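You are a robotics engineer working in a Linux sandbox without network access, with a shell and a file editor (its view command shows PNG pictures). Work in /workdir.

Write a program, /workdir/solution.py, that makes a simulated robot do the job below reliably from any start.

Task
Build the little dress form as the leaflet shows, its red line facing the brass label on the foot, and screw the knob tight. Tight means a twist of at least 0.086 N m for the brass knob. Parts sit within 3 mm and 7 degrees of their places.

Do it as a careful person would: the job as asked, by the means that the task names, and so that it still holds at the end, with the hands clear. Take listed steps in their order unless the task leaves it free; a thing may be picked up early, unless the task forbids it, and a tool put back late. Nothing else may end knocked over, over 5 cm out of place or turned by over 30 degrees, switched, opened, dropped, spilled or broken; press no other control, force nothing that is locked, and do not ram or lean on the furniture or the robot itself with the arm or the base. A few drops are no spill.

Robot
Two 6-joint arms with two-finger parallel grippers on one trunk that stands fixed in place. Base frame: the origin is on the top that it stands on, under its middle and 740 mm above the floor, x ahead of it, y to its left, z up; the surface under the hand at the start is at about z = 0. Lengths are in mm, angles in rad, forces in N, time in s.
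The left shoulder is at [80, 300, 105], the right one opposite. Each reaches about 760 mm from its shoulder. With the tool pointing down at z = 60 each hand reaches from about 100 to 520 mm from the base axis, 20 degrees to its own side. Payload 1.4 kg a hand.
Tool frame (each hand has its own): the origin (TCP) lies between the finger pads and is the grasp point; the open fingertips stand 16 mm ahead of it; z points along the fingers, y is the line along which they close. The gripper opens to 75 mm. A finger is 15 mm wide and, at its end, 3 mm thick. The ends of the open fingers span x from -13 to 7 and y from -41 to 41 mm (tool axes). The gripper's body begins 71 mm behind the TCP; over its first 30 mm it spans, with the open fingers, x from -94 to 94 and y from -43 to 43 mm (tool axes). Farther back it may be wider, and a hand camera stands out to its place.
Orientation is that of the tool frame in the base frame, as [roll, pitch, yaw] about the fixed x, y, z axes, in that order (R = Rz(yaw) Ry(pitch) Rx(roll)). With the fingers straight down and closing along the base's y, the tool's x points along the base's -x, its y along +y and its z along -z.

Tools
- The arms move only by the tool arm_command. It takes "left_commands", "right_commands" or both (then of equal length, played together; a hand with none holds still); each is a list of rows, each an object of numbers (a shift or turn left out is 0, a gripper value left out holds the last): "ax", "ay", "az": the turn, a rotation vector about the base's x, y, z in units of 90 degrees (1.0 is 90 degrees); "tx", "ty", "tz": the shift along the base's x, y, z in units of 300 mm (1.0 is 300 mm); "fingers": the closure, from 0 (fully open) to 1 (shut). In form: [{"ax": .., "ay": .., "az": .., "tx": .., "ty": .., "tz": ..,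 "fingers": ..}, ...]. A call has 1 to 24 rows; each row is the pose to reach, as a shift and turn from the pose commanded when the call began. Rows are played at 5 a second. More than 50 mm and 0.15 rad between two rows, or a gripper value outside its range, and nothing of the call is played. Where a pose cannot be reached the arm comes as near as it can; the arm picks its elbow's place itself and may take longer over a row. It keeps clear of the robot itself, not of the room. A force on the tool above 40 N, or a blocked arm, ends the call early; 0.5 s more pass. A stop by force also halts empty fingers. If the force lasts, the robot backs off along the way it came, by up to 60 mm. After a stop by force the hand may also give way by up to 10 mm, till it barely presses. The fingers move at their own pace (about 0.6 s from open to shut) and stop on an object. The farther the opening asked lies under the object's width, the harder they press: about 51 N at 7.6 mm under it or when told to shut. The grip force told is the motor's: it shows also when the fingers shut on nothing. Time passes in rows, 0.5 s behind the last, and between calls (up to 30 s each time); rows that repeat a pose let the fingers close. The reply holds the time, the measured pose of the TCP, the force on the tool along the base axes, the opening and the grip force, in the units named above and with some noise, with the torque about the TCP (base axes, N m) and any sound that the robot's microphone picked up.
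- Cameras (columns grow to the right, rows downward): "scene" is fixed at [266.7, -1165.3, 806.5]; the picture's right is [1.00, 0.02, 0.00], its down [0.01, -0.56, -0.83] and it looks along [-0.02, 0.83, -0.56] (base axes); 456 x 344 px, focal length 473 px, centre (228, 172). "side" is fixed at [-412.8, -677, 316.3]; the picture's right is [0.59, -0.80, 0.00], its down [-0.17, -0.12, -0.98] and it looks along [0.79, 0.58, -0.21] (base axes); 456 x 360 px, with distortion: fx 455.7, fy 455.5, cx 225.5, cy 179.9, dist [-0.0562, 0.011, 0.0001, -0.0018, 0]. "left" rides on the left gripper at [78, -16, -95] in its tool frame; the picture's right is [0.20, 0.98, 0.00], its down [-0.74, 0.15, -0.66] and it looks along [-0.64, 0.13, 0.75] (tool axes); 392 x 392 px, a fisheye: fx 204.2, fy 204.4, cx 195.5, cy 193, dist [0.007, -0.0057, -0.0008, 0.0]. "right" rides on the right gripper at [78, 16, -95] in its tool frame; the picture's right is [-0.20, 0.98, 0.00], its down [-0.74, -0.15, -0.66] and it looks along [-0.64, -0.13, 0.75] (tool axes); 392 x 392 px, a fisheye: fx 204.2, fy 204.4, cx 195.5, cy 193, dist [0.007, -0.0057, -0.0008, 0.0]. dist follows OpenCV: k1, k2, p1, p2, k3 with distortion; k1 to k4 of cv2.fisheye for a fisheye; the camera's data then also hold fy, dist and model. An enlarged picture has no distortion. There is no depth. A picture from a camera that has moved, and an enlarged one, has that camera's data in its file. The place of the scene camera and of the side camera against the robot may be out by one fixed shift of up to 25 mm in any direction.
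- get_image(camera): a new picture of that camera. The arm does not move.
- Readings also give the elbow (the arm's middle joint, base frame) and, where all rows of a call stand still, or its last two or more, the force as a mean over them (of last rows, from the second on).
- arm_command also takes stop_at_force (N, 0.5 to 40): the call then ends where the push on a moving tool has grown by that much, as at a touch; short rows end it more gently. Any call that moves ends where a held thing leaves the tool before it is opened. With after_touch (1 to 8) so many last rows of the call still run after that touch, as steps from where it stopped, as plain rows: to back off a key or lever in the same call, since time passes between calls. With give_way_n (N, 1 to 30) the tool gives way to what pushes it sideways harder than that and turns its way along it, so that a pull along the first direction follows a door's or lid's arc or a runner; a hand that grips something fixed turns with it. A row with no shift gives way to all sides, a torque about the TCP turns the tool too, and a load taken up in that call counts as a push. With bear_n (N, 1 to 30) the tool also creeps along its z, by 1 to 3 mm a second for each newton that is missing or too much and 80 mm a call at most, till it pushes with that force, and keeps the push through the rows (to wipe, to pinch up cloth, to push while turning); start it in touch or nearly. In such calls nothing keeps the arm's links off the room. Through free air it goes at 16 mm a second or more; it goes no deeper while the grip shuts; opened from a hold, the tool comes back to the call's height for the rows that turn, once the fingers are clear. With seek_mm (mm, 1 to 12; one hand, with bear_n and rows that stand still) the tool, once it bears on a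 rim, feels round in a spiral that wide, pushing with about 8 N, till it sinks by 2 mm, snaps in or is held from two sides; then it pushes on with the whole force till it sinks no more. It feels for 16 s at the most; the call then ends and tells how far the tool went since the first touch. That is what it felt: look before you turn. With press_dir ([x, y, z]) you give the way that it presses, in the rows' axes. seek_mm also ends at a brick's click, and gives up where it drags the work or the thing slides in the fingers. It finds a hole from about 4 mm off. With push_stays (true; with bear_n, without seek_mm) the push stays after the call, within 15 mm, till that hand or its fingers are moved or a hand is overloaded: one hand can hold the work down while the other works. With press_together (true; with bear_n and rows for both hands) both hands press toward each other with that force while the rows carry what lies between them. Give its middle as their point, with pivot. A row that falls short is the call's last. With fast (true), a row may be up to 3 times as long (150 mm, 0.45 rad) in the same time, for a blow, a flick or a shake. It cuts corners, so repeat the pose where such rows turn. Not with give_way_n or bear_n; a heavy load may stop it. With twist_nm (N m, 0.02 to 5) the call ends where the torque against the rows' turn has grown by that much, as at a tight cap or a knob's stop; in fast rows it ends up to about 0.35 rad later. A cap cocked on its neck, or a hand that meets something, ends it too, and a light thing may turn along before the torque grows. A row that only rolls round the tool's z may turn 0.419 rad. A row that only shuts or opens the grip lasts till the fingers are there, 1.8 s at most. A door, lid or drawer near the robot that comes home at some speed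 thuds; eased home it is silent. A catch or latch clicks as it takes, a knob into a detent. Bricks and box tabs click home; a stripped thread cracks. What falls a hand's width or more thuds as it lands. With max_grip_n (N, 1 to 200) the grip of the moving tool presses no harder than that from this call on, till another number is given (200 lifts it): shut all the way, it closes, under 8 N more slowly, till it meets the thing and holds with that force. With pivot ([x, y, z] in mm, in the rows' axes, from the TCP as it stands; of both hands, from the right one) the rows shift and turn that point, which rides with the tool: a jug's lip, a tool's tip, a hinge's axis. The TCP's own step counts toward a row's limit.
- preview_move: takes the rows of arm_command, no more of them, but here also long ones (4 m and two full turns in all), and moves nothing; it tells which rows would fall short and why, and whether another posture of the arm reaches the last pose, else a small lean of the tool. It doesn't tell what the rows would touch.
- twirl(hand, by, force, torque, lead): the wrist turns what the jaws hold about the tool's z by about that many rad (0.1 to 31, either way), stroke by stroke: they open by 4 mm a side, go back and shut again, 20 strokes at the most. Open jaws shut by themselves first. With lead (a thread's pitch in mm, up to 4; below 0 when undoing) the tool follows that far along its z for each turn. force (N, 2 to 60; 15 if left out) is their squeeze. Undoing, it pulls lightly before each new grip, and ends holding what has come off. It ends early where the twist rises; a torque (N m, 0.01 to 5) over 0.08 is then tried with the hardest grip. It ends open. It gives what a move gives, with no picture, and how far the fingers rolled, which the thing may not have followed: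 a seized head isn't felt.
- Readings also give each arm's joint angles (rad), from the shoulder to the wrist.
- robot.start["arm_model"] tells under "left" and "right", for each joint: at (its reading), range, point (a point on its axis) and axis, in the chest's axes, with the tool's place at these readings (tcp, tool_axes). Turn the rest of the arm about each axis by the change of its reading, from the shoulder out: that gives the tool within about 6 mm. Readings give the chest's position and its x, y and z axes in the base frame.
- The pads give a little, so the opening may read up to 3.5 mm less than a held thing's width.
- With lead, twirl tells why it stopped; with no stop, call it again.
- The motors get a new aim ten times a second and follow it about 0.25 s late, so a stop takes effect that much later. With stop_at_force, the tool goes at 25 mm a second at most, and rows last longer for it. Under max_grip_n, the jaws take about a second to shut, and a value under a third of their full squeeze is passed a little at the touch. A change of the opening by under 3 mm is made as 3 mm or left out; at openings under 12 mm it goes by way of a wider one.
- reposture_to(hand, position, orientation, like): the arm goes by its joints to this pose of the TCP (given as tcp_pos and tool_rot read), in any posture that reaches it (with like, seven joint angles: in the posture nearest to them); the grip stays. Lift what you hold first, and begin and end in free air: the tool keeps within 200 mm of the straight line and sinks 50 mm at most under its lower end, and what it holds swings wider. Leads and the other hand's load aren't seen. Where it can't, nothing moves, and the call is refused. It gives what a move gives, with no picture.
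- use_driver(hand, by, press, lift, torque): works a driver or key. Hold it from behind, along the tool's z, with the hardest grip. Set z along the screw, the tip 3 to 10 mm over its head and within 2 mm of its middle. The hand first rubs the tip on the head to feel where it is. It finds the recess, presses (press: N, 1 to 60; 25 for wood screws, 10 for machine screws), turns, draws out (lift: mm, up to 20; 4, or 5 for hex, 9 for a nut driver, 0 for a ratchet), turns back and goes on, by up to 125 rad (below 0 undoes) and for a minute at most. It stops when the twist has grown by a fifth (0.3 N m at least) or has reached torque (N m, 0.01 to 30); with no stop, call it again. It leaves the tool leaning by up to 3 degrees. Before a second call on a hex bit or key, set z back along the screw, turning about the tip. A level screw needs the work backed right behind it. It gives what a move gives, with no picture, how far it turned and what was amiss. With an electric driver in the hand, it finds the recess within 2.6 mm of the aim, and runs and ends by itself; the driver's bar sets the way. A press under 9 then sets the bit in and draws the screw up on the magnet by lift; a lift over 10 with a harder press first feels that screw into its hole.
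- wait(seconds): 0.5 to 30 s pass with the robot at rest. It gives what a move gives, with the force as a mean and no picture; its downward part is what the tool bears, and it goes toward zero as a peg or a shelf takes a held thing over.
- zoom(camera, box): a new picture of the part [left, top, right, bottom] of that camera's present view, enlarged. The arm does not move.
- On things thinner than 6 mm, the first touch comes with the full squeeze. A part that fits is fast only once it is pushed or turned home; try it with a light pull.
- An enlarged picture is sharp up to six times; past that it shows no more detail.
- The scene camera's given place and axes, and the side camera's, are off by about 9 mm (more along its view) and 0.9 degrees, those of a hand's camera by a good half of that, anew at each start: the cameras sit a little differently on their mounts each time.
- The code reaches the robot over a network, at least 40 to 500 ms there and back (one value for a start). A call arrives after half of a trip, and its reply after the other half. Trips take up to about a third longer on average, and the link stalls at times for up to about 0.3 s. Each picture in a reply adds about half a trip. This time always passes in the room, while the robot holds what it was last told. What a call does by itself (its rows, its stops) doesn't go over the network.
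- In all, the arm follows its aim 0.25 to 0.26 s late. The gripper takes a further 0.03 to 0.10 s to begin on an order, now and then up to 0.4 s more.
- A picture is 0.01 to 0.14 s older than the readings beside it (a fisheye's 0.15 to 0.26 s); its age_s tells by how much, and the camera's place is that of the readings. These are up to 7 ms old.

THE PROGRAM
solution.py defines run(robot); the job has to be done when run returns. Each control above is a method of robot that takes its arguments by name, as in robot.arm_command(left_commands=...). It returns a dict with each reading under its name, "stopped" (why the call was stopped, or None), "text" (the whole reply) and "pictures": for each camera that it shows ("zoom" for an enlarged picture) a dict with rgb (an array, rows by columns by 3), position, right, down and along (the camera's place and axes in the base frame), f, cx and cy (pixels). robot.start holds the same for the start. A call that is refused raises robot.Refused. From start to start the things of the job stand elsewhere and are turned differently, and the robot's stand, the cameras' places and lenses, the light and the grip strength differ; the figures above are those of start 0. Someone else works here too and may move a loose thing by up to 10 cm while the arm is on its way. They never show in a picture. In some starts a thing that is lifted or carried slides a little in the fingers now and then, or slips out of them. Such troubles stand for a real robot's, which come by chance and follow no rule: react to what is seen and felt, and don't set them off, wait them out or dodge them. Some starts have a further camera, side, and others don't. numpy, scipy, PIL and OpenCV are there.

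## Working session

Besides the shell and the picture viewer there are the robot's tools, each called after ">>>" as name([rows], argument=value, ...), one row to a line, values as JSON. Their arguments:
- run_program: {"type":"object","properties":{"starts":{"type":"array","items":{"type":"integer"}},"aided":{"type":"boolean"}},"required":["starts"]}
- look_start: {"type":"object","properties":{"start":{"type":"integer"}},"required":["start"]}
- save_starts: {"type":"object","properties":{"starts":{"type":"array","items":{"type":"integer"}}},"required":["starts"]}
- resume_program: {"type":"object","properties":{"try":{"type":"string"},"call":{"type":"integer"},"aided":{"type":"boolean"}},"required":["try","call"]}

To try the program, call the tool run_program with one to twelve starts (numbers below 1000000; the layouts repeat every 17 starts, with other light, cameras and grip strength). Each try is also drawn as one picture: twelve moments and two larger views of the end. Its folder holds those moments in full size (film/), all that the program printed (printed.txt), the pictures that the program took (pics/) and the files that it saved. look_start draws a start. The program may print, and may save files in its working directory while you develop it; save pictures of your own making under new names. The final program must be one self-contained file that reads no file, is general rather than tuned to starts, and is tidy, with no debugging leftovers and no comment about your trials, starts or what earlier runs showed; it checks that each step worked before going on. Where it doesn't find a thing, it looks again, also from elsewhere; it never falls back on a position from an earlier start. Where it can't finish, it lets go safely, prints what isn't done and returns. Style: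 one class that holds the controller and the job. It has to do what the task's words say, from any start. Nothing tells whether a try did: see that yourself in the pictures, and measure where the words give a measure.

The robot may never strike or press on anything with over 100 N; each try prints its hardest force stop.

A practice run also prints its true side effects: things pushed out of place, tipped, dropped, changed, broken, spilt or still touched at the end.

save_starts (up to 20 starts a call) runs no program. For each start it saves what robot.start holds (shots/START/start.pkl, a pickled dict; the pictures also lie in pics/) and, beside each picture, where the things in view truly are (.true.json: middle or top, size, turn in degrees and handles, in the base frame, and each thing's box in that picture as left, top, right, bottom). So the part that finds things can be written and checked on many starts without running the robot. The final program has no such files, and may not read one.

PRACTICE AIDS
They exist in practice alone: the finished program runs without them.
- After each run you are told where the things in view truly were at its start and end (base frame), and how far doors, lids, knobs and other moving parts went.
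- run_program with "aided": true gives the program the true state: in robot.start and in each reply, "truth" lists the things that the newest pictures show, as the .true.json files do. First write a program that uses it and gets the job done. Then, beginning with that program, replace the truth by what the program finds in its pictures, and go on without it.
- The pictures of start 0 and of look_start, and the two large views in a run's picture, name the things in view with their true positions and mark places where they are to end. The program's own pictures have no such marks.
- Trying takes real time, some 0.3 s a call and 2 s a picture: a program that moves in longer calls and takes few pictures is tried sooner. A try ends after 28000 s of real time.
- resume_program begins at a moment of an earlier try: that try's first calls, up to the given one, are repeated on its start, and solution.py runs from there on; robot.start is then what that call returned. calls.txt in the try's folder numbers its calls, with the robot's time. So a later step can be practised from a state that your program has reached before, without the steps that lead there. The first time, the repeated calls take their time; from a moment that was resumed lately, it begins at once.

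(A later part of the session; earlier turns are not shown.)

```bash
cd /workdir && cat src/e_plan.py
```

```text
    # ------------------------------------------------------------ finding free ways

    @staticmethod
    def other(hand):
        return 'left' if hand == 'right' else 'right'

    def balls(self, hand, angles, gap=OPEN_GAP, loaded=True):
        """Where the balls of an arm, and of what it holds, truly are at these readings."""
        errors = self.arms[hand].errors
        load = [np.c_[carry(self.poses[name], balls[:, :3]), balls[:, 3]] for name, holder in self.holder.items()
                if holder == hand and loaded for balls in map(filling, self.shapes[name])]
        middles, radii = arm_balls(hand, angles + bent_by(errors, angles), gap, load)
        return carry(stand_of(hand, errors), middles), radii

    def clearance(self, hand, angles, gap=OPEN_GAP, near=None, moved=None, partner=None):
        """How far an arm stays from everything, for (n, 6) readings.

        `near` lists parts that the fingers are about to work on: they may then come close to those and
        to the table.  `moved` is a part to leave out, and `partner` the other arm's posture.
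        """
        other = self.other(hand)
        read, radii = arm_balls(hand, angles, gap)
        least = np.minimum(ball_gaps(read[:, 11:], radii[11:], BODY_BALLS[:, :3], BODY_BALLS[:, 3]),
                           ball_gaps(read[:, 16:], radii[16:], read[:, 2:6], radii[2:6]))
        middles, radii = self.balls(hand, angles, gap, near is None)
        middles, radii = middles[:, 4:], radii[4:]
        beside = self.balls(other, self.arms[other].angles if partner is None else partner)
        least = np.minimum(least, ball_gaps(middles, radii, *beside) - 8)
        allowed = np.zeros(len(radii))
        if near is not None:
            allowed[-2 * len(FINGER_BALLS):] = 12
        floor = 90 if self.missing() and self.tool(hand)[0][2, 3] > 140 else 0
        gaps = np.minimum(middles[..., 2] + allowed - floor, self.wall - middles[..., 1])
        for front, low, high in self.cards:
            ahead = np.maximum(0.94 * (front - middles[..., 0]) + 0.34 * middles[..., 2], middles[..., 2] - 275)
            aside = np.abs(middles[..., 1] - (low + high) / 2) - (high - low) / 2
            gaps = np.minimum(gaps, corner_distance(ahead, aside) + allowed)
        for name, frame in self.poses.items():
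            if name == moved or name in self.holder:
                continue
            close = ((middles - frame[:3, 3]) ** 2).sum(-1) < 170 ** 2
            local = carry(inverse(frame), middles[close])
            distance = np.min([distance_to(solid, local) for solid in self.shapes[name]], 0)
            if near is not None and name in near:
                distance += np.broadcast_to(allowed, close.shape)[close]
            elif near is None and name in self.built:
                distance -= 8  # the stack topples at a touch
            gaps[close] = np.minimum(gaps[close], distance)
        return np.minimum(least, (gaps - radii).min(-1))

    def route(self, hand, goal):
        """Joint angles that lead to the goal through free air, or None."""
        start, gap = self.arms[hand].goal, self.gap(hand)
        ends = self.clearance(hand, np.array([start, goal]), gap)

        def free(a, b):
            """Whether the straight ways from the postures a to b are free; near the ends they may be tight."""
            way = a[..., None, :] + np.linspace(0, 1, 22)[:, None] * (b - a)[..., None, :]
            needed = np.minimum(16, np.min([end - 1.5 + 25 * np.linalg.norm(way - angles, axis=-1)
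                                            for end, angles in zip(ends, (start, goal))], 0))
            return (self.clearance(hand, way.reshape(-1, 6), gap).reshape(needed.shape) > needed).all(-1)

        if free(start, goal):
            return [goal]
        for spread in (0.15, 0.3, 0.5, 0.8):
            share = self.random.choice([0, 0.2, 0.5, 0.8, 1], (90, 1))
            stops = start + share * (goal - start) + spread * (self.random.normal(size=(90, 6)) - [0, 0.7, 0.5, 0, 0, 0])
            stops = stops[room_in_joints(stops) > 0.03]
            stops = stops[self.clearance(hand, stops, gap) > 16]
            if not len(stops):
                continue
            first, last = stops[free(start, stops)], stops[free(stops, goal)]
            ways = sorted(([a, b, goal] for a in first for b in last),
                          key=lambda way: np.linalg.norm(np.diff([start] + way, axis=0), axis=1).sum())
            for way in ways[:25]:
                if free(way[0], way[1]):
                    return way
        return None

    def move(self, hand, goal, pace=40.0):
        way = self.route(hand, goal) if room_in_joints(goal) > 0.01 else None
        if way is None or not self.follow(hand, way, pace, rest=2):
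            return False
        arrived = np.linalg.norm((tool_at(hand, self.arms[hand].angles) - tool_at(hand, goal))[:3, 3]) < 25
        if not arrived:
            self.regain(hand)
        return arrived

    def rise(self, hand, tool):
        """Moves to a pose, raised over all that stands on the table if the arm reaches that high."""
        return any(self.move(hand, self.angles_to(hand, at(z=max(0, height - tool[2, 3])) @ tool))
                   for height in (150, 115, 0))

    def travel(self, hand, goal):
        """Moves to these readings; a low tool goes up first if it has far to go."""
        tool = self.tool(hand)[0]
        if tool[2, 3] < 130 and np.linalg.norm((tool_at(hand, goal) - tool)[:2, 3]) > 70:
            self.rise(hand, tool)
        return self.move(hand, goal)

    def approach(self, hand, tool):
        """Travels to a pose from high above it, after a look whether anything has been moved."""
        if self.tool(hand)[0][2, 3] < 130:
            self.rise(hand, self.tool(hand)[0])
        return (self.rise(hand, tool) and self.review(hand, self.picture(hand))
                and self.move(hand, self.angles_to(hand, tool), 22))

    def glide(self, hand, tool, pace=15.0, **options):
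        """Moves the tool straight to a pose nearby."""
        way = self.line_to(hand, tool)
        return room_in_joints(way).min() > 0.005 and self.follow(hand, way, pace, **options)

    def park(self, hand):
        return np.abs(self.arms[hand].goal - PARKED).max() < 0.01 or self.travel(hand, PARKED)

    def settle(self, hand, tool, learn):
        """Comes down onto a pose with every joint arriving from one side, which makes friction repeatable."""
        goal, above = self.angles_to(hand, at(z=[0, 6]) @ tool)
        heading = np.where(np.abs(goal - above) > 0.001, np.sign(goal - above), self.arms[hand].heading)
        back = goal - heading * np.maximum(np.abs(goal - above), 0.009)
        return room_in_joints(goal) > 0.005 and self.follow(hand, [back, back, goal], 6, learn=learn)

    def rate(self, hand, tools, lifts, gaps, axially=False, **options):
        """From 0 to 1: how well an arm can take these tool poses, each withdrawn by each of the lifts."""
        angles = self.angles_to(hand, withdrawn(tools[..., None, :, :], np.array(lifts), axially))
        score = ((room_in_joints(angles).min(-1) - 0.03) / 0.15).clip(0, 1)
        gaps = np.broadcast_to(gaps, score.shape)
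        for gap in np.unique(gaps):
            for i in range(len(lifts)):
                able = np.argwhere((score > 0) & (gaps == gap))
                for first in range(0, len(able), 400):
                    some = tuple(able[first:first + 400].T)
                    free = self.clearance(hand, angles[some][:, i], gap, partner=PARKED, **options)
                    score[some] = np.minimum(score[some], ((free - 1) / 10).clip(0, 1))
        return score * (1 - 0.05 * np.nan_to_num(np.abs(angles[..., 0, 4:] - JOINT_ZERO[4:]).sum(-1)))

    def take_view(self, hand, points, slopes, distances, prefer, partners=()):
        """Brings a hand's camera to where it has a free sight of all the points; false if there is no such place.

        It looks down and stands off within the limits `slopes` and `distances`.  `prefer` scores (n, 3) unit
        directions toward the camera, and `partners` are postures that the other arm is yet to take.
        """
        arm, other = self.arms[hand], self.other(hand)
        limits = np.array([(-np.pi, np.pi), np.radians(slopes), distances, (-2, 2), (-0.6, 0.6), (0, 0.35)])
        bearing, slope, distance, roll, aside, raised = self.random.uniform(*limits.T, (20000, 6)).T
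        sights = at(*points.mean(0)) @ pointing(bearing, 90 * DEG - slope) @ at(z=-distance, yaw=roll)
        eyes = sights @ at(roll=aside, pitch=raised)
        tools = eyes @ at(*np.negative(CAMERA_MOUNT[hand][:3]))
        angles = self.angles_to(hand, tools)
        score = (prefer(-sights[:, :3, 2]) - distance / 500 - 0.15 * np.abs(aside) - 0.05 * np.abs(roll)
                 - 0.04 * np.abs(np.nan_to_num(angles) - arm.goal).max(1))
        able = np.flatnonzero(room_in_joints(angles) > 0.06)
        shown = shows(arm.lens, project(arm.lens, carry(inverse(tools[able] @ pose(CAMERA_MOUNT[hand])), points)), 15)
        seen = carry(inverse(eyes[able]), points)
        able = able[(shown & (seen[..., 0] > -0.5 * seen[..., 2])).all(1)]  # the fingers hide what lies lower
        able = able[np.argsort(-score[able])]
        middles, radii = (part[:-2 * len(FINGER_BALLS)] for part in self.balls(other, self.arms[other].angles, loaded=False))
        for point in points:
            line = eyes[able, None, :3, 3] + np.linspace(0, 0.85, 12)[:, None] * (point - eyes[able, None, :3, 3])
            able = able[ball_gaps(line, np.linspace(0, 10, 12), middles, radii) > 0]
        for first in range(0, len(able), 150):
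            some = able[first:first + 150]
            free = np.min([self.clearance(hand, angles[some], partner=partner) for partner in (None, *partners)], 0) > 22
            if free.any() and self.travel(hand, angles[some[free.argmax()]]):
                return True
        return False

    # ------------------------------------------------------------ choosing grasps

    @staticmethod
    def grasps(name):
        """The ways to grip a part: the tool's poses in its frame, the widths, and how good they are for placing it."""
        z, y, width = GRIP[name]
        tilts = np.arange(-177, 181, 3 if name in ROUND else 6)
        heights = np.interp(np.abs(tilts), [70, 110], [z, z if name == 'knob' else HEIGHT[name] - z])
        holds = [(z, y, width, yaw, tilt, 1) for yaw in ([0] if name in ROUND else [0, 180]) for z, tilt in zip(heights, tilts)]
        if name == 'shoulder':
            holds += [(55, 0, 5.5, yaw, tilt, 0.55) for yaw in range(0, 360, 30) for tilt in range(-45, 112, 6)]
        elif name in KEYED:
            holds += [(HEIGHT[name] + 11.5, 0, 21.9 if yaw % 180 else 11.9, yaw, tilt, 0.7)
                      for yaw in range(0, 360, 90) for tilt in range(-45, 88, 6)]
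        z, y, widths, yaw, tilt, worth = np.array(holds, float).T
        worth *= np.select([tilt < -45, tilt > 85], [0.55, 0.7], 1) * (1 - 0.002 * np.abs(tilt - (70 if name == 'knob' else 33)))
        tools = at(y=y, z=z) @ pointing(yaw * DEG, tilt * DEG)
        if name in KEYED:  # by top and underside, beside the tenon: for one that lies on its side
            x, y, turn, roll = np.reshape(np.meshgrid([-20, 20], [-8, 8], np.arange(0, 121, 15) * DEG, [-1, 1]), (4, -1))
            yaw = np.arctan2(-y * np.sin(turn), -x * 0.4 * np.cos(turn))
            flat = at(x, y, HEIGHT[name] / 2) @ pointing(yaw, 90 * DEG) @ at(yaw=roll * 90 * DEG)
            tools, widths, worth = np.vstack([tools, flat]), np.r_[widths, 0 * x + HEIGHT[name]], np.r_[worth, 0 * x]
        return Record(tools=tools @ at(z=-9), widths=widths, worth=worth)

    @staticmethod
    def spins(name, frame):
        """The turns about its own axis that leave a part the same, and the jaws level."""
        if name not in ROUND:
            return np.array([0, np.pi] if name == 'plate' else [0])
        if abs(frame[2, 2]) < 0.8:
            return np.arctan2(frame[2, 1], frame[2, 0]) + np.array([0, np.pi])
        return np.arange(0, 360, 15) * DEG

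    def seat(self, name):
        """Where a part belongs, with the height of its peg's tip above that."""
        peg = PEG[name]
        height = sum(HEIGHT[n] for n in ORDER[ORDER.index(peg):ORDER.index(name)])
        return self.poses[peg] @ at(z=height), PEG_TIP[peg] - height

    def rate_grasps(self, hand, name, frames, tools, widths, on_stack=False):
        """For each of (n, 4, 4) places of a part and each grasp: the score and the best spin."""
        spins = self.spins(name, frames[0])
        lifts = [0, self.seat(name)[1] + ARRIVAL[-1]] if on_stack else [0, HOVER / 2, HOVER]
        score = self.rate(hand, frames[:, None, None] @ at(yaw=spins)[:, None] @ tools, lifts, opening(widths),
                          on_edge(name, frames[0]), near=self.built[-2:] + [PEG[name]], moved=name)
        return score.max(1), spins[score.argmax(1)]

    def room_at(self, name, spots):
        """How far spots are from the other parts on the table."""
        return np.min([distance_to(self.shapes[n][0], carry(inverse(frame), np.atleast_2d(spots)))
                       for n, frame in self.poses.items() if n != name and n not in self.holder], 0)

    def free_places(self, name, lying=False):
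        """Poses in which a part may be set down on the table, the roomiest first."""
        spots = np.stack(np.meshgrid(np.arange(210, 451, 30), np.arange(-450, 451, 30), 15), -1).reshape(-1, 3)
        room = np.minimum(self.room_at(name, spots), 90 - np.hypot(spots[:, 0] - 330, spots[:, 1] / 3) / 10)
        chosen = []
        for i in np.argsort(-room):
            if room[i] > 58 and len(chosen) < 8 and all(np.linalg.norm(spots[i] - spot) > 85 for spot in chosen):
                chosen.append(spots[i])
        rests = resting_poses(name, self.shapes[name], TIPS[name][0] * lying)
        return np.array([at(*spot[:2]) @ rest for spot in chosen for rest in rests]).reshape(-1, 4, 4)

    def plan(self, name):
        """The best next carry of a part: to the stack, to a place from where that is possible, or to the other hand."""
        grasps, frame = self.grasps(name), self.poses[name]
        take, give, plans = {}, {}, []

        def propose(way, score, hand, k, place=np.eye(4)):
            spin = at(yaw=take[hand][1][0, k])
            plans.append(Record(way=way, score=score, hand=hand, grip=spin @ grasps.tools[k], width=grasps.widths[k],
                                place=place @ inverse(spin)))

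        for hand in SIDES:
            take[hand] = self.rate_grasps(hand, name, frame[None], grasps.tools, grasps.widths)
            give[hand] = self.rate_grasps(hand, name, self.seat(name)[0][None], grasps.tools, grasps.widths, True)
            score = np.minimum(take[hand][0][0], give[hand][0][0]) * grasps.worth
            propose('stack', score.max(), hand, score.argmax())
            score = 0.1 * take[hand][0][0] * np.where(np.isin(grasps.widths, [GRIP[name][2], HEIGHT[name]]), 1, 0.3)
            propose('hand', score.max(), hand, score.argmax())
        places = self.free_places(name, name == 'knob' and tilt_of(frame) > 0.5)
        direct = max(plan.score for plan in plans if plan.way == 'stack')
        if direct < 0.5 and len(places):
            def through(hand, ends):
                """The score of each place with the best grasp that also suits the other end of the way."""
                ks = np.flatnonzero(ends > 0)
                ks = ks[np.argsort(-ends[ks] * grasps.worth[ks])][:40]
                if not len(ks):
                    return np.zeros((3, len(places)))
                score, turns = self.rate_grasps(hand, name, places, grasps.tools[ks], grasps.widths[ks])
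                score = np.minimum(score, ends[ks]) * grasps.worth[ks]
                best = score.argmax(1)
                return score.max(1), ks[best], turns[range(len(places)), best]

            onward = np.max([through(hand, give[hand][0][0])[0] for hand in SIDES], 0)
            for hand in SIDES:
                first, ks, turns = through(hand, take[hand][0][0])
                score = 0.75 * np.minimum(first, onward) ** 0.8 * np.maximum(first, onward) ** 0.2 * (onward > 1.3 * direct)
                i = score.argmax()
                propose('table', score[i], hand, int(ks[i]), places[i] @ at(yaw=turns[i]))
        best = max(plans, key=lambda plan: plan.score)
        return best if best.score > 0 else None

    def second_grasps(self, name):
        """The grasps of a held part that leave room between the hands: their poses, widths and worth."""
        giver, grasps = self.holder[name], self.grasps(name)
        spins = self.spins(name, np.eye(4))
        grips = (at(yaw=spins)[:, None] @ grasps.tools).reshape(-1, 4, 4)
        widths, room = np.tile(grasps.widths, len(spins)), np.full(len(grips), 9.0)
        for width in np.unique(widths):
            some, held = widths == width, self.gap(giver)
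            for gaps, back in (((opening(width), held), 20), ((opening(width), held), 0), ((width, opening(held)), 0),
                               ((width, held), 0)):
                taking, giving = map(hand_balls, (self.other(giver), giver), gaps)
                radii = [balls[:, 3] + 8 * (balls[:, 3] > 11) for balls in (taking, giving)]
                middles = carry(self.poses[name] @ grips[some] @ at(z=-back), taking[:, :3])
                room[some] = np.minimum(room[some], ball_gaps(middles, radii[0], giving[:, :3], radii[1]))
        upright = np.where(tilt_of(grips) > 140 * DEG, 1, 0.1)
        return grips[room > 2], widths[room > 2], (room * upright)[room > 2]

    def meeting(self, name):
        """How the free hand can take a held part in the air, best so that it can then set it down upright."""
        giver, (grips, widths, worth) = self.holder[name], self.second_grasps(name)
        taker = self.other(giver)
        limits = np.array([(230, 420), (-200, 200), (150, 340), (-2.2, 0.6), (0.2, 2.2), (-np.pi, np.pi)])
        x, y, z, yaw, tilt, roll = self.random.uniform(*limits.T, (6000, 6)).T
        offers = at(x, y, z) @ pointing(yaw * SIDES[giver], tilt) @ at(yaw=roll)
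        offers = offers[np.hypot(*(offers[:, :2, 3] - self.poses['foot'][:2, 3]).T) > 130]
        offers = offers[self.rate(giver, offers, [-15, 0, 35], OPEN_GAP, True) > 0.6][:400]
        ks = np.argsort(-worth * self.random.uniform(size=len(worth)))[:100]
        tools = (offers @ self.poses[name])[:, None] @ grips[ks]
        scores = self.rate(taker, tools, [0, 70], OPEN_GAP, True).clip(max=0.7) * worth[ks] * (600 - offers[:, 2:3, 3])
        for i, j in np.argwhere(scores > 0)[np.argsort(-scores[scores > 0])]:
            offer = self.angles_to(giver, offers[i])
            links = [part[:11] for part in self.balls(giver, offer)]
            if ball_gaps(*self.balls(taker, self.angles_to(taker, tools[i, j])), *links) > 20:
                return Record(offer=offer, grip=grips[ks[j]], width=widths[ks[j]], score=scores[i, j])
        return None
```

```bash
cd /workdir && cat src/f_find.py src/z_run.py
```

```text
    # ------------------------------------------------------------ finding the parts

    def loose(self):
        """The parts that stand on the table by themselves."""
        return [name for name in ORDER if name not in self.built[1:] and name not in self.holder]

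    def missing(self):
        return [name for name in self.loose() if name not in self.poses]

    def past_robot(self, hand, points):
        """Which points in the base frame no link of the robot hides from a hand's camera."""
        eye, other = self.tool(hand, True)[0][:3, 3], self.other(hand)
        own = [part[:11] for part in self.balls(hand, self.arms[hand].angles)]
        middles, radii = (np.concatenate(group) for group in zip(
            own, self.balls(other, self.arms[other].angles, loaded=False), (BODY_BALLS[:, :3], BODY_BALLS[:, 3])))
        ray = points - eye
        along = (unit(ray) @ (middles - eye).T).clip(0, np.linalg.norm(ray, axis=1)[:, None])
        square = ((middles - eye) ** 2).sum(1) - 2 * along * (unit(ray) @ (middles - eye).T) + along ** 2
        return (square > radii ** 2).all(1)

    def open_table(self, hand, picture):
        """A mask of the pixels that look down at the table past the robot and the known parts."""
        camera = self.tool(hand, True)[0]
        pixels = np.stack(np.meshgrid(*[np.arange(0.5, size, 2) for size in picture.size]), -1)
        sight = rays(picture, pixels.reshape(-1, 2))
        drop = -sight @ camera[2, :3]
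        free = (drop > 0.3) & shows(picture, pixels, 1).ravel()
        points = sight[free] * (camera[2, 3] / drop[free])[:, None]
        free[free] = self.unblocked(points, self.blockers(hand)) & self.past_robot(hand, carry(camera, points))
        mask = cv2.resize(free.reshape(pixels.shape[:2]).astype(np.float32), picture.size.tolist())
        return cv2.erode(mask, np.ones((3, 3)))

    def candidates(self, hand, picture):
        """Spots where a missing part's paint shows amid the table's: (score, name, x, y), the best first."""
        camera, mask, found = self.tool(hand, True)[0], self.open_table(hand, picture), []
        near = np.hypot(np.linalg.norm(CELLS - camera[:2, 3], axis=-1), camera[2, 3]) < 500
        table = likeness(picture.colour, PAINT['table'], 5)
        for name in self.missing():
            paint, height, inner, outer = MARKS[name]
            paints = [paint, 'cream'] if name in self.upset and name in SECTIONS else [paint]
            painted = np.max([likeness(picture.colour, PAINT[paint]) for paint in paints], 0)
            layers = np.dstack([painted * (1 - table) * mask, table * mask, mask])
            own, bare, seen = from_above(picture, camera, layers, height)
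            own, bare, seen = ring_mean(own, 0, inner), ring_mean(bare, outer, outer + 12), ring_mean(seen, outer, outer + 12)
            bare /= seen + 0.01
            score = own * np.minimum(bare, 0.8) * (near & (own > 0.45) & (seen > 0.4))
            peaks = (score > 0) & (score == cv2.dilate(score, np.ones((15, 15))))
            peaks &= bare > (0.6 if len(self.missing()) > 2 else 0.4)
            found += sorted(((score[i, j], name, *CELLS[i, j]) for i, j in np.argwhere(peaks)), reverse=True)[:3]
        return sorted(found, reverse=True)

    def fit_anew(self, name, spot, hand, picture):
        """The best fit of a part that rests on the table near a spot; after a fall it may lie or lean anyhow."""
        blockers, upset = self.blockers(hand), name in self.upset

        def trial(seed, leaning):
            slack = leaning * np.array([3, 3, 3, 0.15, 0.15, 0.15])
            self.believe(name, seed, on_table(seed, 6, 0.2) + slack)
            frame, jacobian = self.in_view(name, hand)
            del self.poses[name]
            return Record(name=name, seed=seed, slack=slack, frame=frame, cov=jacobian @ self.cov @ jacobian.T)

        def judged(t, change):
            t.fit = self.match(name, t.frame, t.cov, picture, blockers, change)
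            t.quality = t.fit.quality - 0.04 * t.slack.any() if t.fit and t.fit.share > 0.7 else 0
            if name == 'foot' and t.quality and not self.label_shown(t.frame @ pose(t.fit.change), picture, blockers):
                t.quality *= 0.8
            return t

        results = []
        for tip in [0] + TIPS[name] * (upset or name == 'knob'):
            trials = [trial(at(*spot) @ rest, upset) for rest in resting_poses(name, self.shapes[name], tip)]
            found = [(t, *self.search(name, t.frame, t.cov, picture, blockers, 400)) for t in trials]
            for t, change, _ in sorted(found, key=lambda f: -f[2])[:4]:
                results += [judged(trial(t.seed, leaning), change) for leaning in {False, upset}]
        return max(results, key=lambda t: t.quality)

    def colours_on(self, solid, faces, across, frame, picture, blockers, squareness):
        """The colours along strips through those of a solid's faces that the camera sees squarely enough."""
        points = carry(frame, solid.centres[faces, None] + np.outer(across, [1, 0, 0]))
        middles = points[:, len(across) // 2]
        facing = -(solid.normals[faces] @ frame[:3, :3].T * unit(middles)).sum(1)
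        seen = (facing > squareness) & shows(picture, project(picture, middles))
        for i in (0, len(across) // 2, -1):
            seen &= self.unblocked(points[:, i], blockers)
        return sample(picture.colour, project(picture, points))[seen]

    def label_shown(self, frame, picture, blockers):
        """Whether the brass label lies where this pose of the foot has it."""
        colours = self.colours_on(self.shapes['foot'][2], [-1], np.arange(-20, 21, 5), frame, picture, blockers, 0.2)
        return likeness(colours, PAINT['label']).sum() > 5.4

    def front_shown(self, name, hand, picture):
        """1 if the red line is on the side where a section's pose has it, -1 if it is not, and 0 if that is unclear."""
        solid, frame, blockers = self.shapes[name][0], self.in_view(name, hand)[0], self.blockers(hand, name)
        line = np.flatnonzero((solid.paints == PAINT['red']) & (np.roll(solid.paints, 1) == PAINT['cream']))
        votes = []
        for side, faces in ((1, line), (-1, line - 20)):
            strips = self.colours_on(solid, faces, np.arange(-7, 8), frame, picture, blockers, 0.55)
            cream = (likeness(strips, PAINT['cream'], 16) > 0.5).sum(1)
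            contrast = np.sort(strips[..., 2])[:, 10] - strips[:, 3:12, 2].min(1)
            votes += [side] * ((contrast > 0.3) & (cream > 5)).sum() + [-side] * ((contrast < 0.2) & (cream > 12)).sum()
        return np.sign(sum(votes)) * (len(votes) > 1 and len(set(votes)) == 1)

    def examine(self, name):
        """Looks squarely at one of a section's long sides, to tell its front from its back by the red line."""
        frame = self.poses[name]
        points = (frame @ at(x=[-25, 25], z=10))[:, :3, 3]
        hands = sorted(SIDES, key=lambda hand: -SIDES[hand] * frame[1, 3])

        def squarely(toward):
            free = np.min([self.room_at(name, points.mean(0) + way * toward) for way in (45, 70, 100, 140)], 0) > 8
            return 2 * np.abs(toward @ frame[:3, 1]).clip(max=0.9) + free + toward @ whim

        for attempt, hand in enumerate(hands * 5):
            whim = 0.06 * attempt * self.random.normal(size=3)
            self.park(self.other(hand))
            if not self.take_view(hand, points, (15, 85), (150, 330), squarely):
                continue
            self.doubt(name, on_table(frame, 1, 0.03))
            picture = self.picture(hand, self.corners(name))
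            seen = self.measure(name, hand, picture)
            if seen is False:
                return self.lose(name)
            front = seen and self.front_shown(name, hand, picture)
            if front == -1:
                flip = at(y=2 * self.shapes[name][0].middle[1], yaw=np.pi)
                self.believe(name, self.poses[name] @ flip, on_table(frame, 1.5, 0.03), adjoint(flip) @ self.part(name)[1])
                self.measure(name, hand, picture)
            if front:
                return self.unread.discard(name)
        raise Unfinished(f'the red line of the {name} cannot be made out')

    def discover(self, hand, picture):
        """Looks closely at whatever may be a missing part, and takes it in if its shape is clear."""
        spots = self.candidates(hand, picture)
        while spots:
            spot = np.array(spots[0][2:])
            here = [s for s in spots if np.hypot(*(s[2:] - spot)) < 32]
            spots = [s for s in spots if s not in here]
            here = [s for s in here if s[1] not in self.poses]
            if not here:
                continue
            box = np.meshgrid(*np.outer([1, 1], [-1, 1]) * (max(MARKS[s[1]][3] for s in here) + 5), [0, 45])
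            close = self.picture(hand, np.stack(box, -1).reshape(-1, 3) + [*spot, 0])
            best = max((self.fit_anew(s[1], s[2:], hand, close) for s in here), key=lambda trial: trial.quality)
            if best.quality > 0.7:
                self.hints[best.name] = np.r_[spot, 0]
            if best.quality > 0.8:
                self.believe(best.name, best.seed, on_table(best.seed, 100, 1) + best.slack)
                self.absorb(best.fit, self.in_view(best.name, hand)[1])
                self.unread |= {best.name} & set(KEYED[1:])
                for name in self.built[1:] if best.name == 'foot' else ():
                    self.expect_seated(name)

    def review(self, hand, picture):
        """Checks the loose parts in a wide picture and seeks the missing ones; true if none had moved."""
        eye, gone = self.tool(hand, True)[0][:3, 3], []
        distances = {name: np.linalg.norm(self.poses[name][:3, 3] - eye) for name in self.loose() if name in self.poses}
        for name in sorted(distances, key=lambda n: distances[n] / MARKS[n][3]):
            if (distances[name] < 500 and self.past_robot(hand, self.corners(name)).all()
                    and self.measure(name, hand, picture) is False):
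                gone.append(name)
        gone = [name for name in gone if self.look_at(hand, [name], self.corners(name, 12))[0] is False]
        gone = [name for name in gone if name != 'foot' or len(self.built) < 4]
        for name in gone:
            self.lose(name)
        if self.missing():
            self.discover(hand, picture)
        return not gone

    def survey(self):
        """Looks over the whole table, which also calibrates the arms and shows where the cards stand."""
        views = []
        for hand, arm in self.arms.items():
            self.regain(hand)
            data = self.robot.get_image(camera=hand)['pictures'][hand]
            arm.table = np.median(log_colour(data['rgb'])[20:150, 60:330].reshape(-1, 3), 0)
            arm.lens = as_picture(data, arm.table)
            self.glide(hand, at(x=-40, z=55) @ self.tool(hand)[0] @ at(pitch=-0.2))
        for hand, side in SIDES.items():
            for x, y, yaw, tilt in SURVEY:
                if self.travel(hand, angles_for(hand, at(x, y * side, 180) @ pointing(yaw * side * DEG, tilt * DEG))):
                    picture = self.picture(hand)
                    self.review(hand, picture)
                    views.append((hand, self.arms[hand].angles, picture, self.open_table(hand, picture)))
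            self.park(hand)
        self.map_table(views)

    def map_table(self, views):
        """Finds the cards and the side wall: they hide the table's top in all the wide pictures."""
        layers = 0
        for hand, angles, picture, mask in views:
            camera = true_tool(hand, angles, self.arms[hand].errors) @ true_mount(hand, self.arms[hand].errors)
            layers += from_above(picture, camera, np.dstack([likeness(picture.colour, PAINT['table']) * mask, mask]), 0)
        hidden, xs, ys = layers[0] < 0.42 * layers[1], CELLS[:, 0, 0], CELLS[0, :, 1]
        beside = hidden[(xs > 60) & (xs < 420)].mean(0) > 0.7
        self.wall = ys[beside & (ys > 450)].min(initial=ys[-1])
        deep = cv2.erode(np.uint8(hidden), np.ones((150 // CELL, 1)), anchor=(0, 0)) > 0
        fronts = np.where(deep & ~beside & (xs[:, None] > 380), xs[:, None], 999).min(0)
        self.cards = []
        for first, last in runs_of(fronts < 680):
            if last - first > 60 // CELL:
                fronts[first:last] = median_filter(fronts[first:last], 200 // CELL)  # a part may stand before a card
                pieces = np.array_split(np.arange(first, last), (last - first) * CELL // 100 + 1)
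                self.cards += [(fronts[piece].min() - 5, ys[piece[0]] - 3, ys[piece[-1]] + 3) for piece in pieces]

    def find_missing(self):
        """Seeks each missing part near where it was last seen, then all over the table, from ever other sides."""
        for attempt in range(60):
            if not self.missing():
                return
            name = self.missing()[0]
            if attempt > 11 and len(self.built) > 1:
                self.upset.add(name)
            fell_on_stack = name == ORDER[len(self.built)] and attempt % 6 == 1
            hint = self.hints.get(name)
            if hint is None or attempt % 12 > 5:
                hint = self.random.uniform([100, -520, 0], [560, 520, 0])
            if fell_on_stack:
                points, limits = (self.seat(name)[0] @ at(z=[-20, 50]))[:, :3, 3], [(5, 40), (160, 320)]
            else:
                points, limits = hint[None] * [1, 1, 0], [(42, 66), (240, 360)]
            side = unit(self.random.normal(size=3) * [1, 1, 0])
            for hand in sorted(SIDES, key=lambda h: -SIDES[h] * points[0, 1] + self.random.normal() * 100):
                self.park(self.other(hand))
                if self.take_view(hand, points, *limits, lambda toward: toward @ side):
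                    if fell_on_stack:
                        self.seek_on_stack(name, [hand])
                    self.review(hand, self.picture(hand))
                    break
        require(not self.missing(), 'not found: ' + ', '.join(self.missing()))


def run(robot):
    job = DressForm(robot)
    for step in (job.build, job.withdraw):
        try:
            step()
        except (Unfinished, robot.Refused) as trouble:
            left = [name for name in ORDER if name not in job.built]
            print(f'Not done: {trouble}.', f'Not on the stack: {", ".join(left)}.' if left else '')
```

```bash
cd /workdir && cat src/g_handle.py
```

```text
    # ------------------------------------------------------------ handling parts

    def hold(self, name, hand):
        """Notes that a part now rides with a tool."""
        (tool, of_tool), (part, of_part) = self.tool(hand), self.part(name)
        frame = inverse(tool) @ part
        self.believe(name, frame, IN_JAWS, of_part - adjoint(inverse(frame)) @ of_tool)
        self.holder[name], self.rested[name] = hand, part
        self.upset.add(name)

    def let_go(self, name):
        frame, jacobian = self.part(name)
        self.believe(name, frame, np.zeros(6), jacobian)
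        hand = self.holder.pop(name)
        self.set_jaws(hand, opening(self.gap(hand)))

    def lose(self, name):
        """Forgets where a part is, but for a hint where to look first."""
        self.hints[name] = self.part(name)[0][:3, 3]
        if name in self.holder:
            self.set_jaws(self.holder.pop(name), OPEN_GAP)
        for lost in self.built if name == 'foot' else [name]:
            del self.poses[lost]

    def lift(self, hand, height):
        return any(self.glide(hand, at(z=share * height) @ self.tool(hand)[0], 5, learn=0) for share in (1, 0.6, 0.3))

    def back_off(self, hand):
        tool = self.tool(hand)[0]
        return any(self.glide(hand, at(z=lift) @ tool @ at(z=-35), learn=0) for lift in (30, 12, 0))

    def reach_for(self, hand, tool):
        return any(self.travel(hand, self.angles_to(hand, at(z=lift) @ tool @ at(z=-35))) for lift in (30, 12, 0))

    def still_held(self, name):
        """Measures how a part sits in the jaws now; it is given up as lost if they are empty."""
        hand = self.holder[name]
        if self.gap(hand) < 2 or self.reading[hand + '_finger_force'] < 0.5:
            self.lose(name)
            return False
        for scale in (0.6, 5):
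            self.doubt(name, scale * IN_JAWS)
            if self.look_at(hand, [name], self.corners(name, 3 * scale + 6))[0]:
                break
        return True

    def bring(self, name, frame):
        """Carries a held part to a pose in free air, going on if it has only slid in the jaws."""
        hand = self.holder[name]
        for _ in range(3):
            around = {n: f[:2, 3] for n, f in self.poses.items() if n != name}
            arrived = self.approach(hand, frame @ inverse(self.poses[name]))
            if not self.still_held(name) or any(n not in self.poses or np.hypot(*(self.poses[n][:2, 3] - xy)) > 15
                                                for n, xy in around.items()):
                return False
            if arrived:
                return True
        return False

    def confirm(self, hand, name):
        """Measures a loose part closely; it is given up as lost if it is not near where it was."""
        for shift in (0.5, 5):
            self.doubt(name, on_table(self.poses[name], shift, shift / 50))
            if self.look_at(hand, [name], self.corners(name, 5 + shift))[0]:
                return True
        self.lose(name)
        return False

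    def close_on(self, hand, name, width):
        """Grips a part; if it is not felt between the jaws, they open again."""
        if name == 'ring':
            felt = self.close_on_felt(hand)
        else:
            self.set_jaws(hand, 0, 30)
            felt = -9 < self.gap(hand) - width < 3
        if felt:
            self.hold(name, hand)
        else:
            self.set_jaws(hand, opening(width))
            self.doubt(name, IN_JAWS if name in self.holder else on_table(self.poses[name], 3, 0.1))
        return felt

    def close_on_felt(self, hand):
        """Seeks the opening at which the ring is held, but not squashed so that its bore would bind."""
        gap = FELT_GAP
        for _ in range(12):
            self.set_jaws(hand, gap, 30)
            excess = self.reading[hand + '_finger_force'] - 1.55
            if abs(excess) < 0.6:
                return True
            gap += np.clip(excess / 4, -0.4, 0.4)
            self.set_jaws(hand, FELT_GAP + 10)
        return False

    def pick(self, name, plan):
        hand = plan.hand

        def grip(height):
            return withdrawn(self.poses[name] @ plan.grip, height, on_edge(name, self.poses[name]))

        self.park(self.other(hand))
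        self.set_jaws(hand, opening(plan.width))
        if not (self.approach(hand, grip(HOVER)) and self.confirm(hand, name)):
            return False
        if not (self.glide(hand, grip(HOVER - 10)) and self.glide(hand, grip(7), rest=2) and self.confirm(hand, name)
                and self.glide(hand, grip(0), 4) and self.close_on(hand, name, plan.width)):
            self.back_off(hand)
            return False
        self.glide(hand, at(z=HOVER) @ self.tool(hand)[0])
        return self.still_held(name)

    def set_down(self, name, place):
        hand = self.holder[name]
        if not (self.bring(name, at(z=HOVER) @ place) and self.glide(hand, at(z=8) @ place @ inverse(self.poses[name]), 10)):
            return False
        for _ in range(4):
            if self.press(hand, DOWN, 4, 2) < 8:
                break
        self.let_go(name)
        self.believe(name, place, on_table(place, 2, 0.04))
        self.back_off(hand)
        self.regain(hand)
        return True

    def put_aside(self, name):
        """Sets a held part down where it came from, or in a free place; failing that, the other hand takes it."""
        hand, home = self.holder[name], self.rested[name]
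        self.park(self.other(hand))
        places = [home[None]] if home[2, 3] < 20 and self.room_at(name, home[:3, 3]) > 30 else []
        places = np.concatenate(places + [self.free_places(name, lying) for lying in {False, name == 'knob'}])
        places = (places[:, None] @ at(yaw=np.arange(0, 360 if name in ROUND else 1, 15) * DEG)).reshape(-1, 4, 4)
        scores = self.rate(hand, places @ inverse(self.poses[name]), [0, HOVER], opening(self.gap(hand)), near=[])
        if scores.any():
            self.set_down(name, places[np.argmax(np.minimum(scores, 0.4))])
        else:
            self.hand_over(name)

    def hand_over(self, name):
        """Passes a held part to the other hand, which is the way to turn up one that has fallen on its head."""
        giver, plan = self.holder[name], self.meeting(name)
        taker = self.other(giver)
        require(plan, f'the hands cannot turn the {name} over')

        def grip(back):
            return self.part(name)[0] @ plan.grip @ at(z=-back)

        def in_sight():
            return self.still_held(name) and self.look_at(taker, [name], self.corners(name, 10))[0]

        self.park(taker)
        self.set_jaws(taker, opening(plan.width))
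        if not (self.travel(giver, plan.offer) and self.still_held(name)
                and self.travel(taker, self.angles_to(taker, grip(70)))):
            return
        taken = (all(in_sight() and self.glide(taker, grip(back), pace, rest=2) for back, pace in ((32, 12), (12, 6), (0, 4)))
                 and self.close_on(taker, name, plan.width))
        free = giver if taken else taker
        if taken:
            self.set_jaws(giver, opening(self.gap(giver)))
        self.glide(free, self.tool(free)[0] @ at(z=-35), 8, learn=0)
        self.park(free)
        if name in self.holder:
            self.still_held(name)

    # ------------------------------------------------------------ building

    def watch_from_aside(self, hand, target, postures=(), whim=(0, 0, 0)):
        """Brings the other hand's camera to see a point at right angles to this hand's; returns the hands that see it."""
        across = unit(np.cross(self.tool(hand, True)[0][:3, 3] - target, [0, 0, 1]))

        def prefer(toward):
            return 1.5 * np.abs(toward @ across) + toward[:, 2].clip(max=0.1) + toward @ whim

        points = target + np.array([[0, 0, -25], [0, 0, 20]])
        found = self.take_view(self.other(hand), points, (-25, 60), (125, 420), prefer, postures)
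        return [hand, self.other(hand)] if found else [hand]

    def watch(self, name, hands):
        """Measures a held part against the one whose peg takes it; true if a camera saw both."""
        peg = PEG[name]
        tip = self.poses[peg] @ at(z=PEG_TIP[peg])
        around = carry(tip, np.array([[0, 0, -50.0]])) if peg in ('foot', 'shoulder') else self.corners(peg)
        pictures = {hand: self.picture(hand, np.vstack([self.corners(name), around])) for hand in hands}
        for fine in (False, True):
            self.doubt(name, 0.05 * IN_JAWS)
            self.doubt(peg, ON_STACK * (0.01 if peg == 'foot' else 0.2 if fine and peg == 'shoulder' else 0.05))
            seen = [[self.measure(n, hand, pictures[hand], fine=fine) for n in (name, peg)] for hand in hands]
        return any(map(all, seen))

    def watch_anew(self, name, hands):
        """Looks again with less trust; if that fails too, the topmost section is no longer taken to be in place."""
        self.doubt(PEG[name], ON_STACK)
        seen = self.still_held(name) and self.watch(name, hands)
        if not seen and name in self.holder and PEG[name] == self.built[-1] != 'foot':
            self.lose(self.built.pop())
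        return seen

    def align(self, name, turn, hands):
        """Steers a held part until it hangs just over its peg; every approach scatters, so it may take many."""
        def goal(height):
            seat, tip = self.seat(name)
            return seat @ at(z=tip + height, yaw=turn)

        def misplaced(height):
            miss = step_of(inverse(goal(height)) @ self.part(name)[0])
            off = np.hypot(*miss[:2]) + 4 * np.hypot(*miss[3:5]) + (name not in ROUND) * 8 * abs(miss[5])
            return max(off, abs(miss[2]) / 4)

        for attempt in range(40):
            allowed = 0.5 + 0.015 * attempt
            pressed = attempt and misplaced(7.5) < allowed + 0.2
            if pressed:
                self.press(hands[0], unit((goal(1) - self.part(name)[0])[:3, 3]), 2, 2)
            if attempt % 8 == 0 or misplaced(2.5) < allowed:
                if not (self.watch(name, hands) or self.watch_anew(name, hands)):
                    return False
                if attempt and misplaced(2.5) < allowed + 0.1:
                    return True
            if pressed:
                self.lift(hands[0], 9)
                self.regain(hands[0])
            if not self.settle(hands[0], goal(7.5) @ inverse(self.poses[name]), max(0.3, 1 / (attempt + 1))):
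                return False
        return False

    def lower(self, name, turn, hands):
        """Slides an aligned part down its peg, twisting it a little if it catches; false if it does not go on."""
        hand, tip = hands[0], self.seat(name)[1]

        def height():
            return self.misplacement(name)[2]

        def aside():
            return np.hypot(*self.misplacement(name)[:2])

        def onward(rows, force):
            way = self.seat(name)[0] @ at(z=height() - 25) - self.part(name)[0]
            return self.press(hand, unit(way[:3, 3]), rows, force)

        onward(3, 2)
        for twist in [0] if name in ROUND else [0, 2.5, -2.5, 4, -4]:
            if height() > tip - ENTERED and aside() < 2.5:
                goal = self.seat(name)[0] @ at(z=tip - 4.5, yaw=turn + twist * DEG)
                self.glide(hand, goal @ inverse(self.poses[name]), 3, learn=0)
                if tip - ENTERED < height() < tip - 2.3:
                    onward(2, 2)
        if height() > tip - ENTERED or aside() > 3.5:
            self.doubt(name, IN_JAWS)
            self.doubt(PEG[name], ON_STACK * (PEG[name] != 'foot'))
            if not (self.watch(name, hands) and height() < tip - 3 and aside() < 1.5):
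                return False
        while height() > 1 and aside() < 4.5 and onward(int(np.clip(height() / 3.2 + 1, 2, 6)), 3) > 1:
            pass
        return aside() < 4.5 or height() < tip - 7

    def misplacement(self, name):
        """A part's shift and turn against its place on the stack."""
        return step_of(inverse(self.seat(name)[0]) @ self.part(name)[0])

    def expect_seated(self, name):
        seat, (peg, of_peg) = self.seat(name)[0], self.part(PEG[name])
        self.believe(name, seat, [0.5, 0.5, 2.5, 0.03, 0.03, 0.03], adjoint(inverse(seat) @ peg) @ of_peg)

    def seek_on_stack(self, name, hands):
        """Measures a part that may lie on the stack; it counts as missing if it is not seen there."""
        self.expect_seated(name)
        for spread in (0, 1):
            self.doubt(name, spread * np.array([3, 3, 12, 0.12, 0.12, 0.1]))
            pictures = {hand: self.picture(hand, self.corners(name, 12 + 20 * spread)) for hand in hands}
            for hand, picture in pictures.items():
                self.measure(PEG[name], hand, picture)
            seen = [self.measure(name, hand, picture, 0.65 + 0.1 * spread) for hand, picture in pictures.items()]
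            if any(seen) and self.misplacement(name)[2] > -3:
                return
        del self.poses[name]

    def seated(self, name):
        """Whether a part lies properly on the one below it; the knob at first rests on the end of its thread."""
        miss = self.misplacement(name)
        return np.hypot(*miss[:2]) < 2 and -1.5 < miss[2] < (7.5 if name == 'knob' else 1.5) and np.hypot(*miss[3:5]) < 0.05

    def put_on(self, name):
        """Carries a held part to the stack and sets it on its peg."""
        hand = self.holder[name]
        seat, tip = self.seat(name)
        turns = self.spins(name, seat)
        tools = seat @ at(yaw=turns) @ inverse(self.poses[name])
        scores = self.rate(hand, tools, [0, tip + ARRIVAL[-1]], opening(self.gap(hand)), near=self.built[-2:] + [PEG[name]])
        turn = turns[scores.argmax()]
        stops = seat @ at(z=tip + ARRIVAL, yaw=turn)
        room = room_in_joints(self.angles_to(hand, stops @ inverse(self.poses[name])))
        if not self.bring(name, stops[np.argmax(room.clip(max=0.05))]):
            return
        whim = np.zeros(3)
        for twist in np.radians([0, 0, 5, -5, 0, 5, -5]):
            if twist == 0:
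                hands = self.watch_from_aside(hand, (seat @ at(z=tip))[:3, 3], whim=whim)
                whim = np.r_[0.5 * self.random.normal(size=2), name in KEYED]  # turns show better from above
            if not self.align(name, turn + twist, hands):
                break
            if self.lower(name, turn + twist, hands):
                self.hints[name] = seat[:3, 3]
                self.let_go(name)
                self.back_off(hand)
                self.regain(hand)
                return self.seek_on_stack(name, hands)
            self.lift(hand, 12)
            self.regain(hand)
            self.doubt(name, IN_JAWS * [0.5, 0.5, 0.5, 0.5, 0.5, 2])
            self.doubt(PEG[name], ON_STACK * (PEG[name] != 'foot'))
        self.lift(hand, 25)
```

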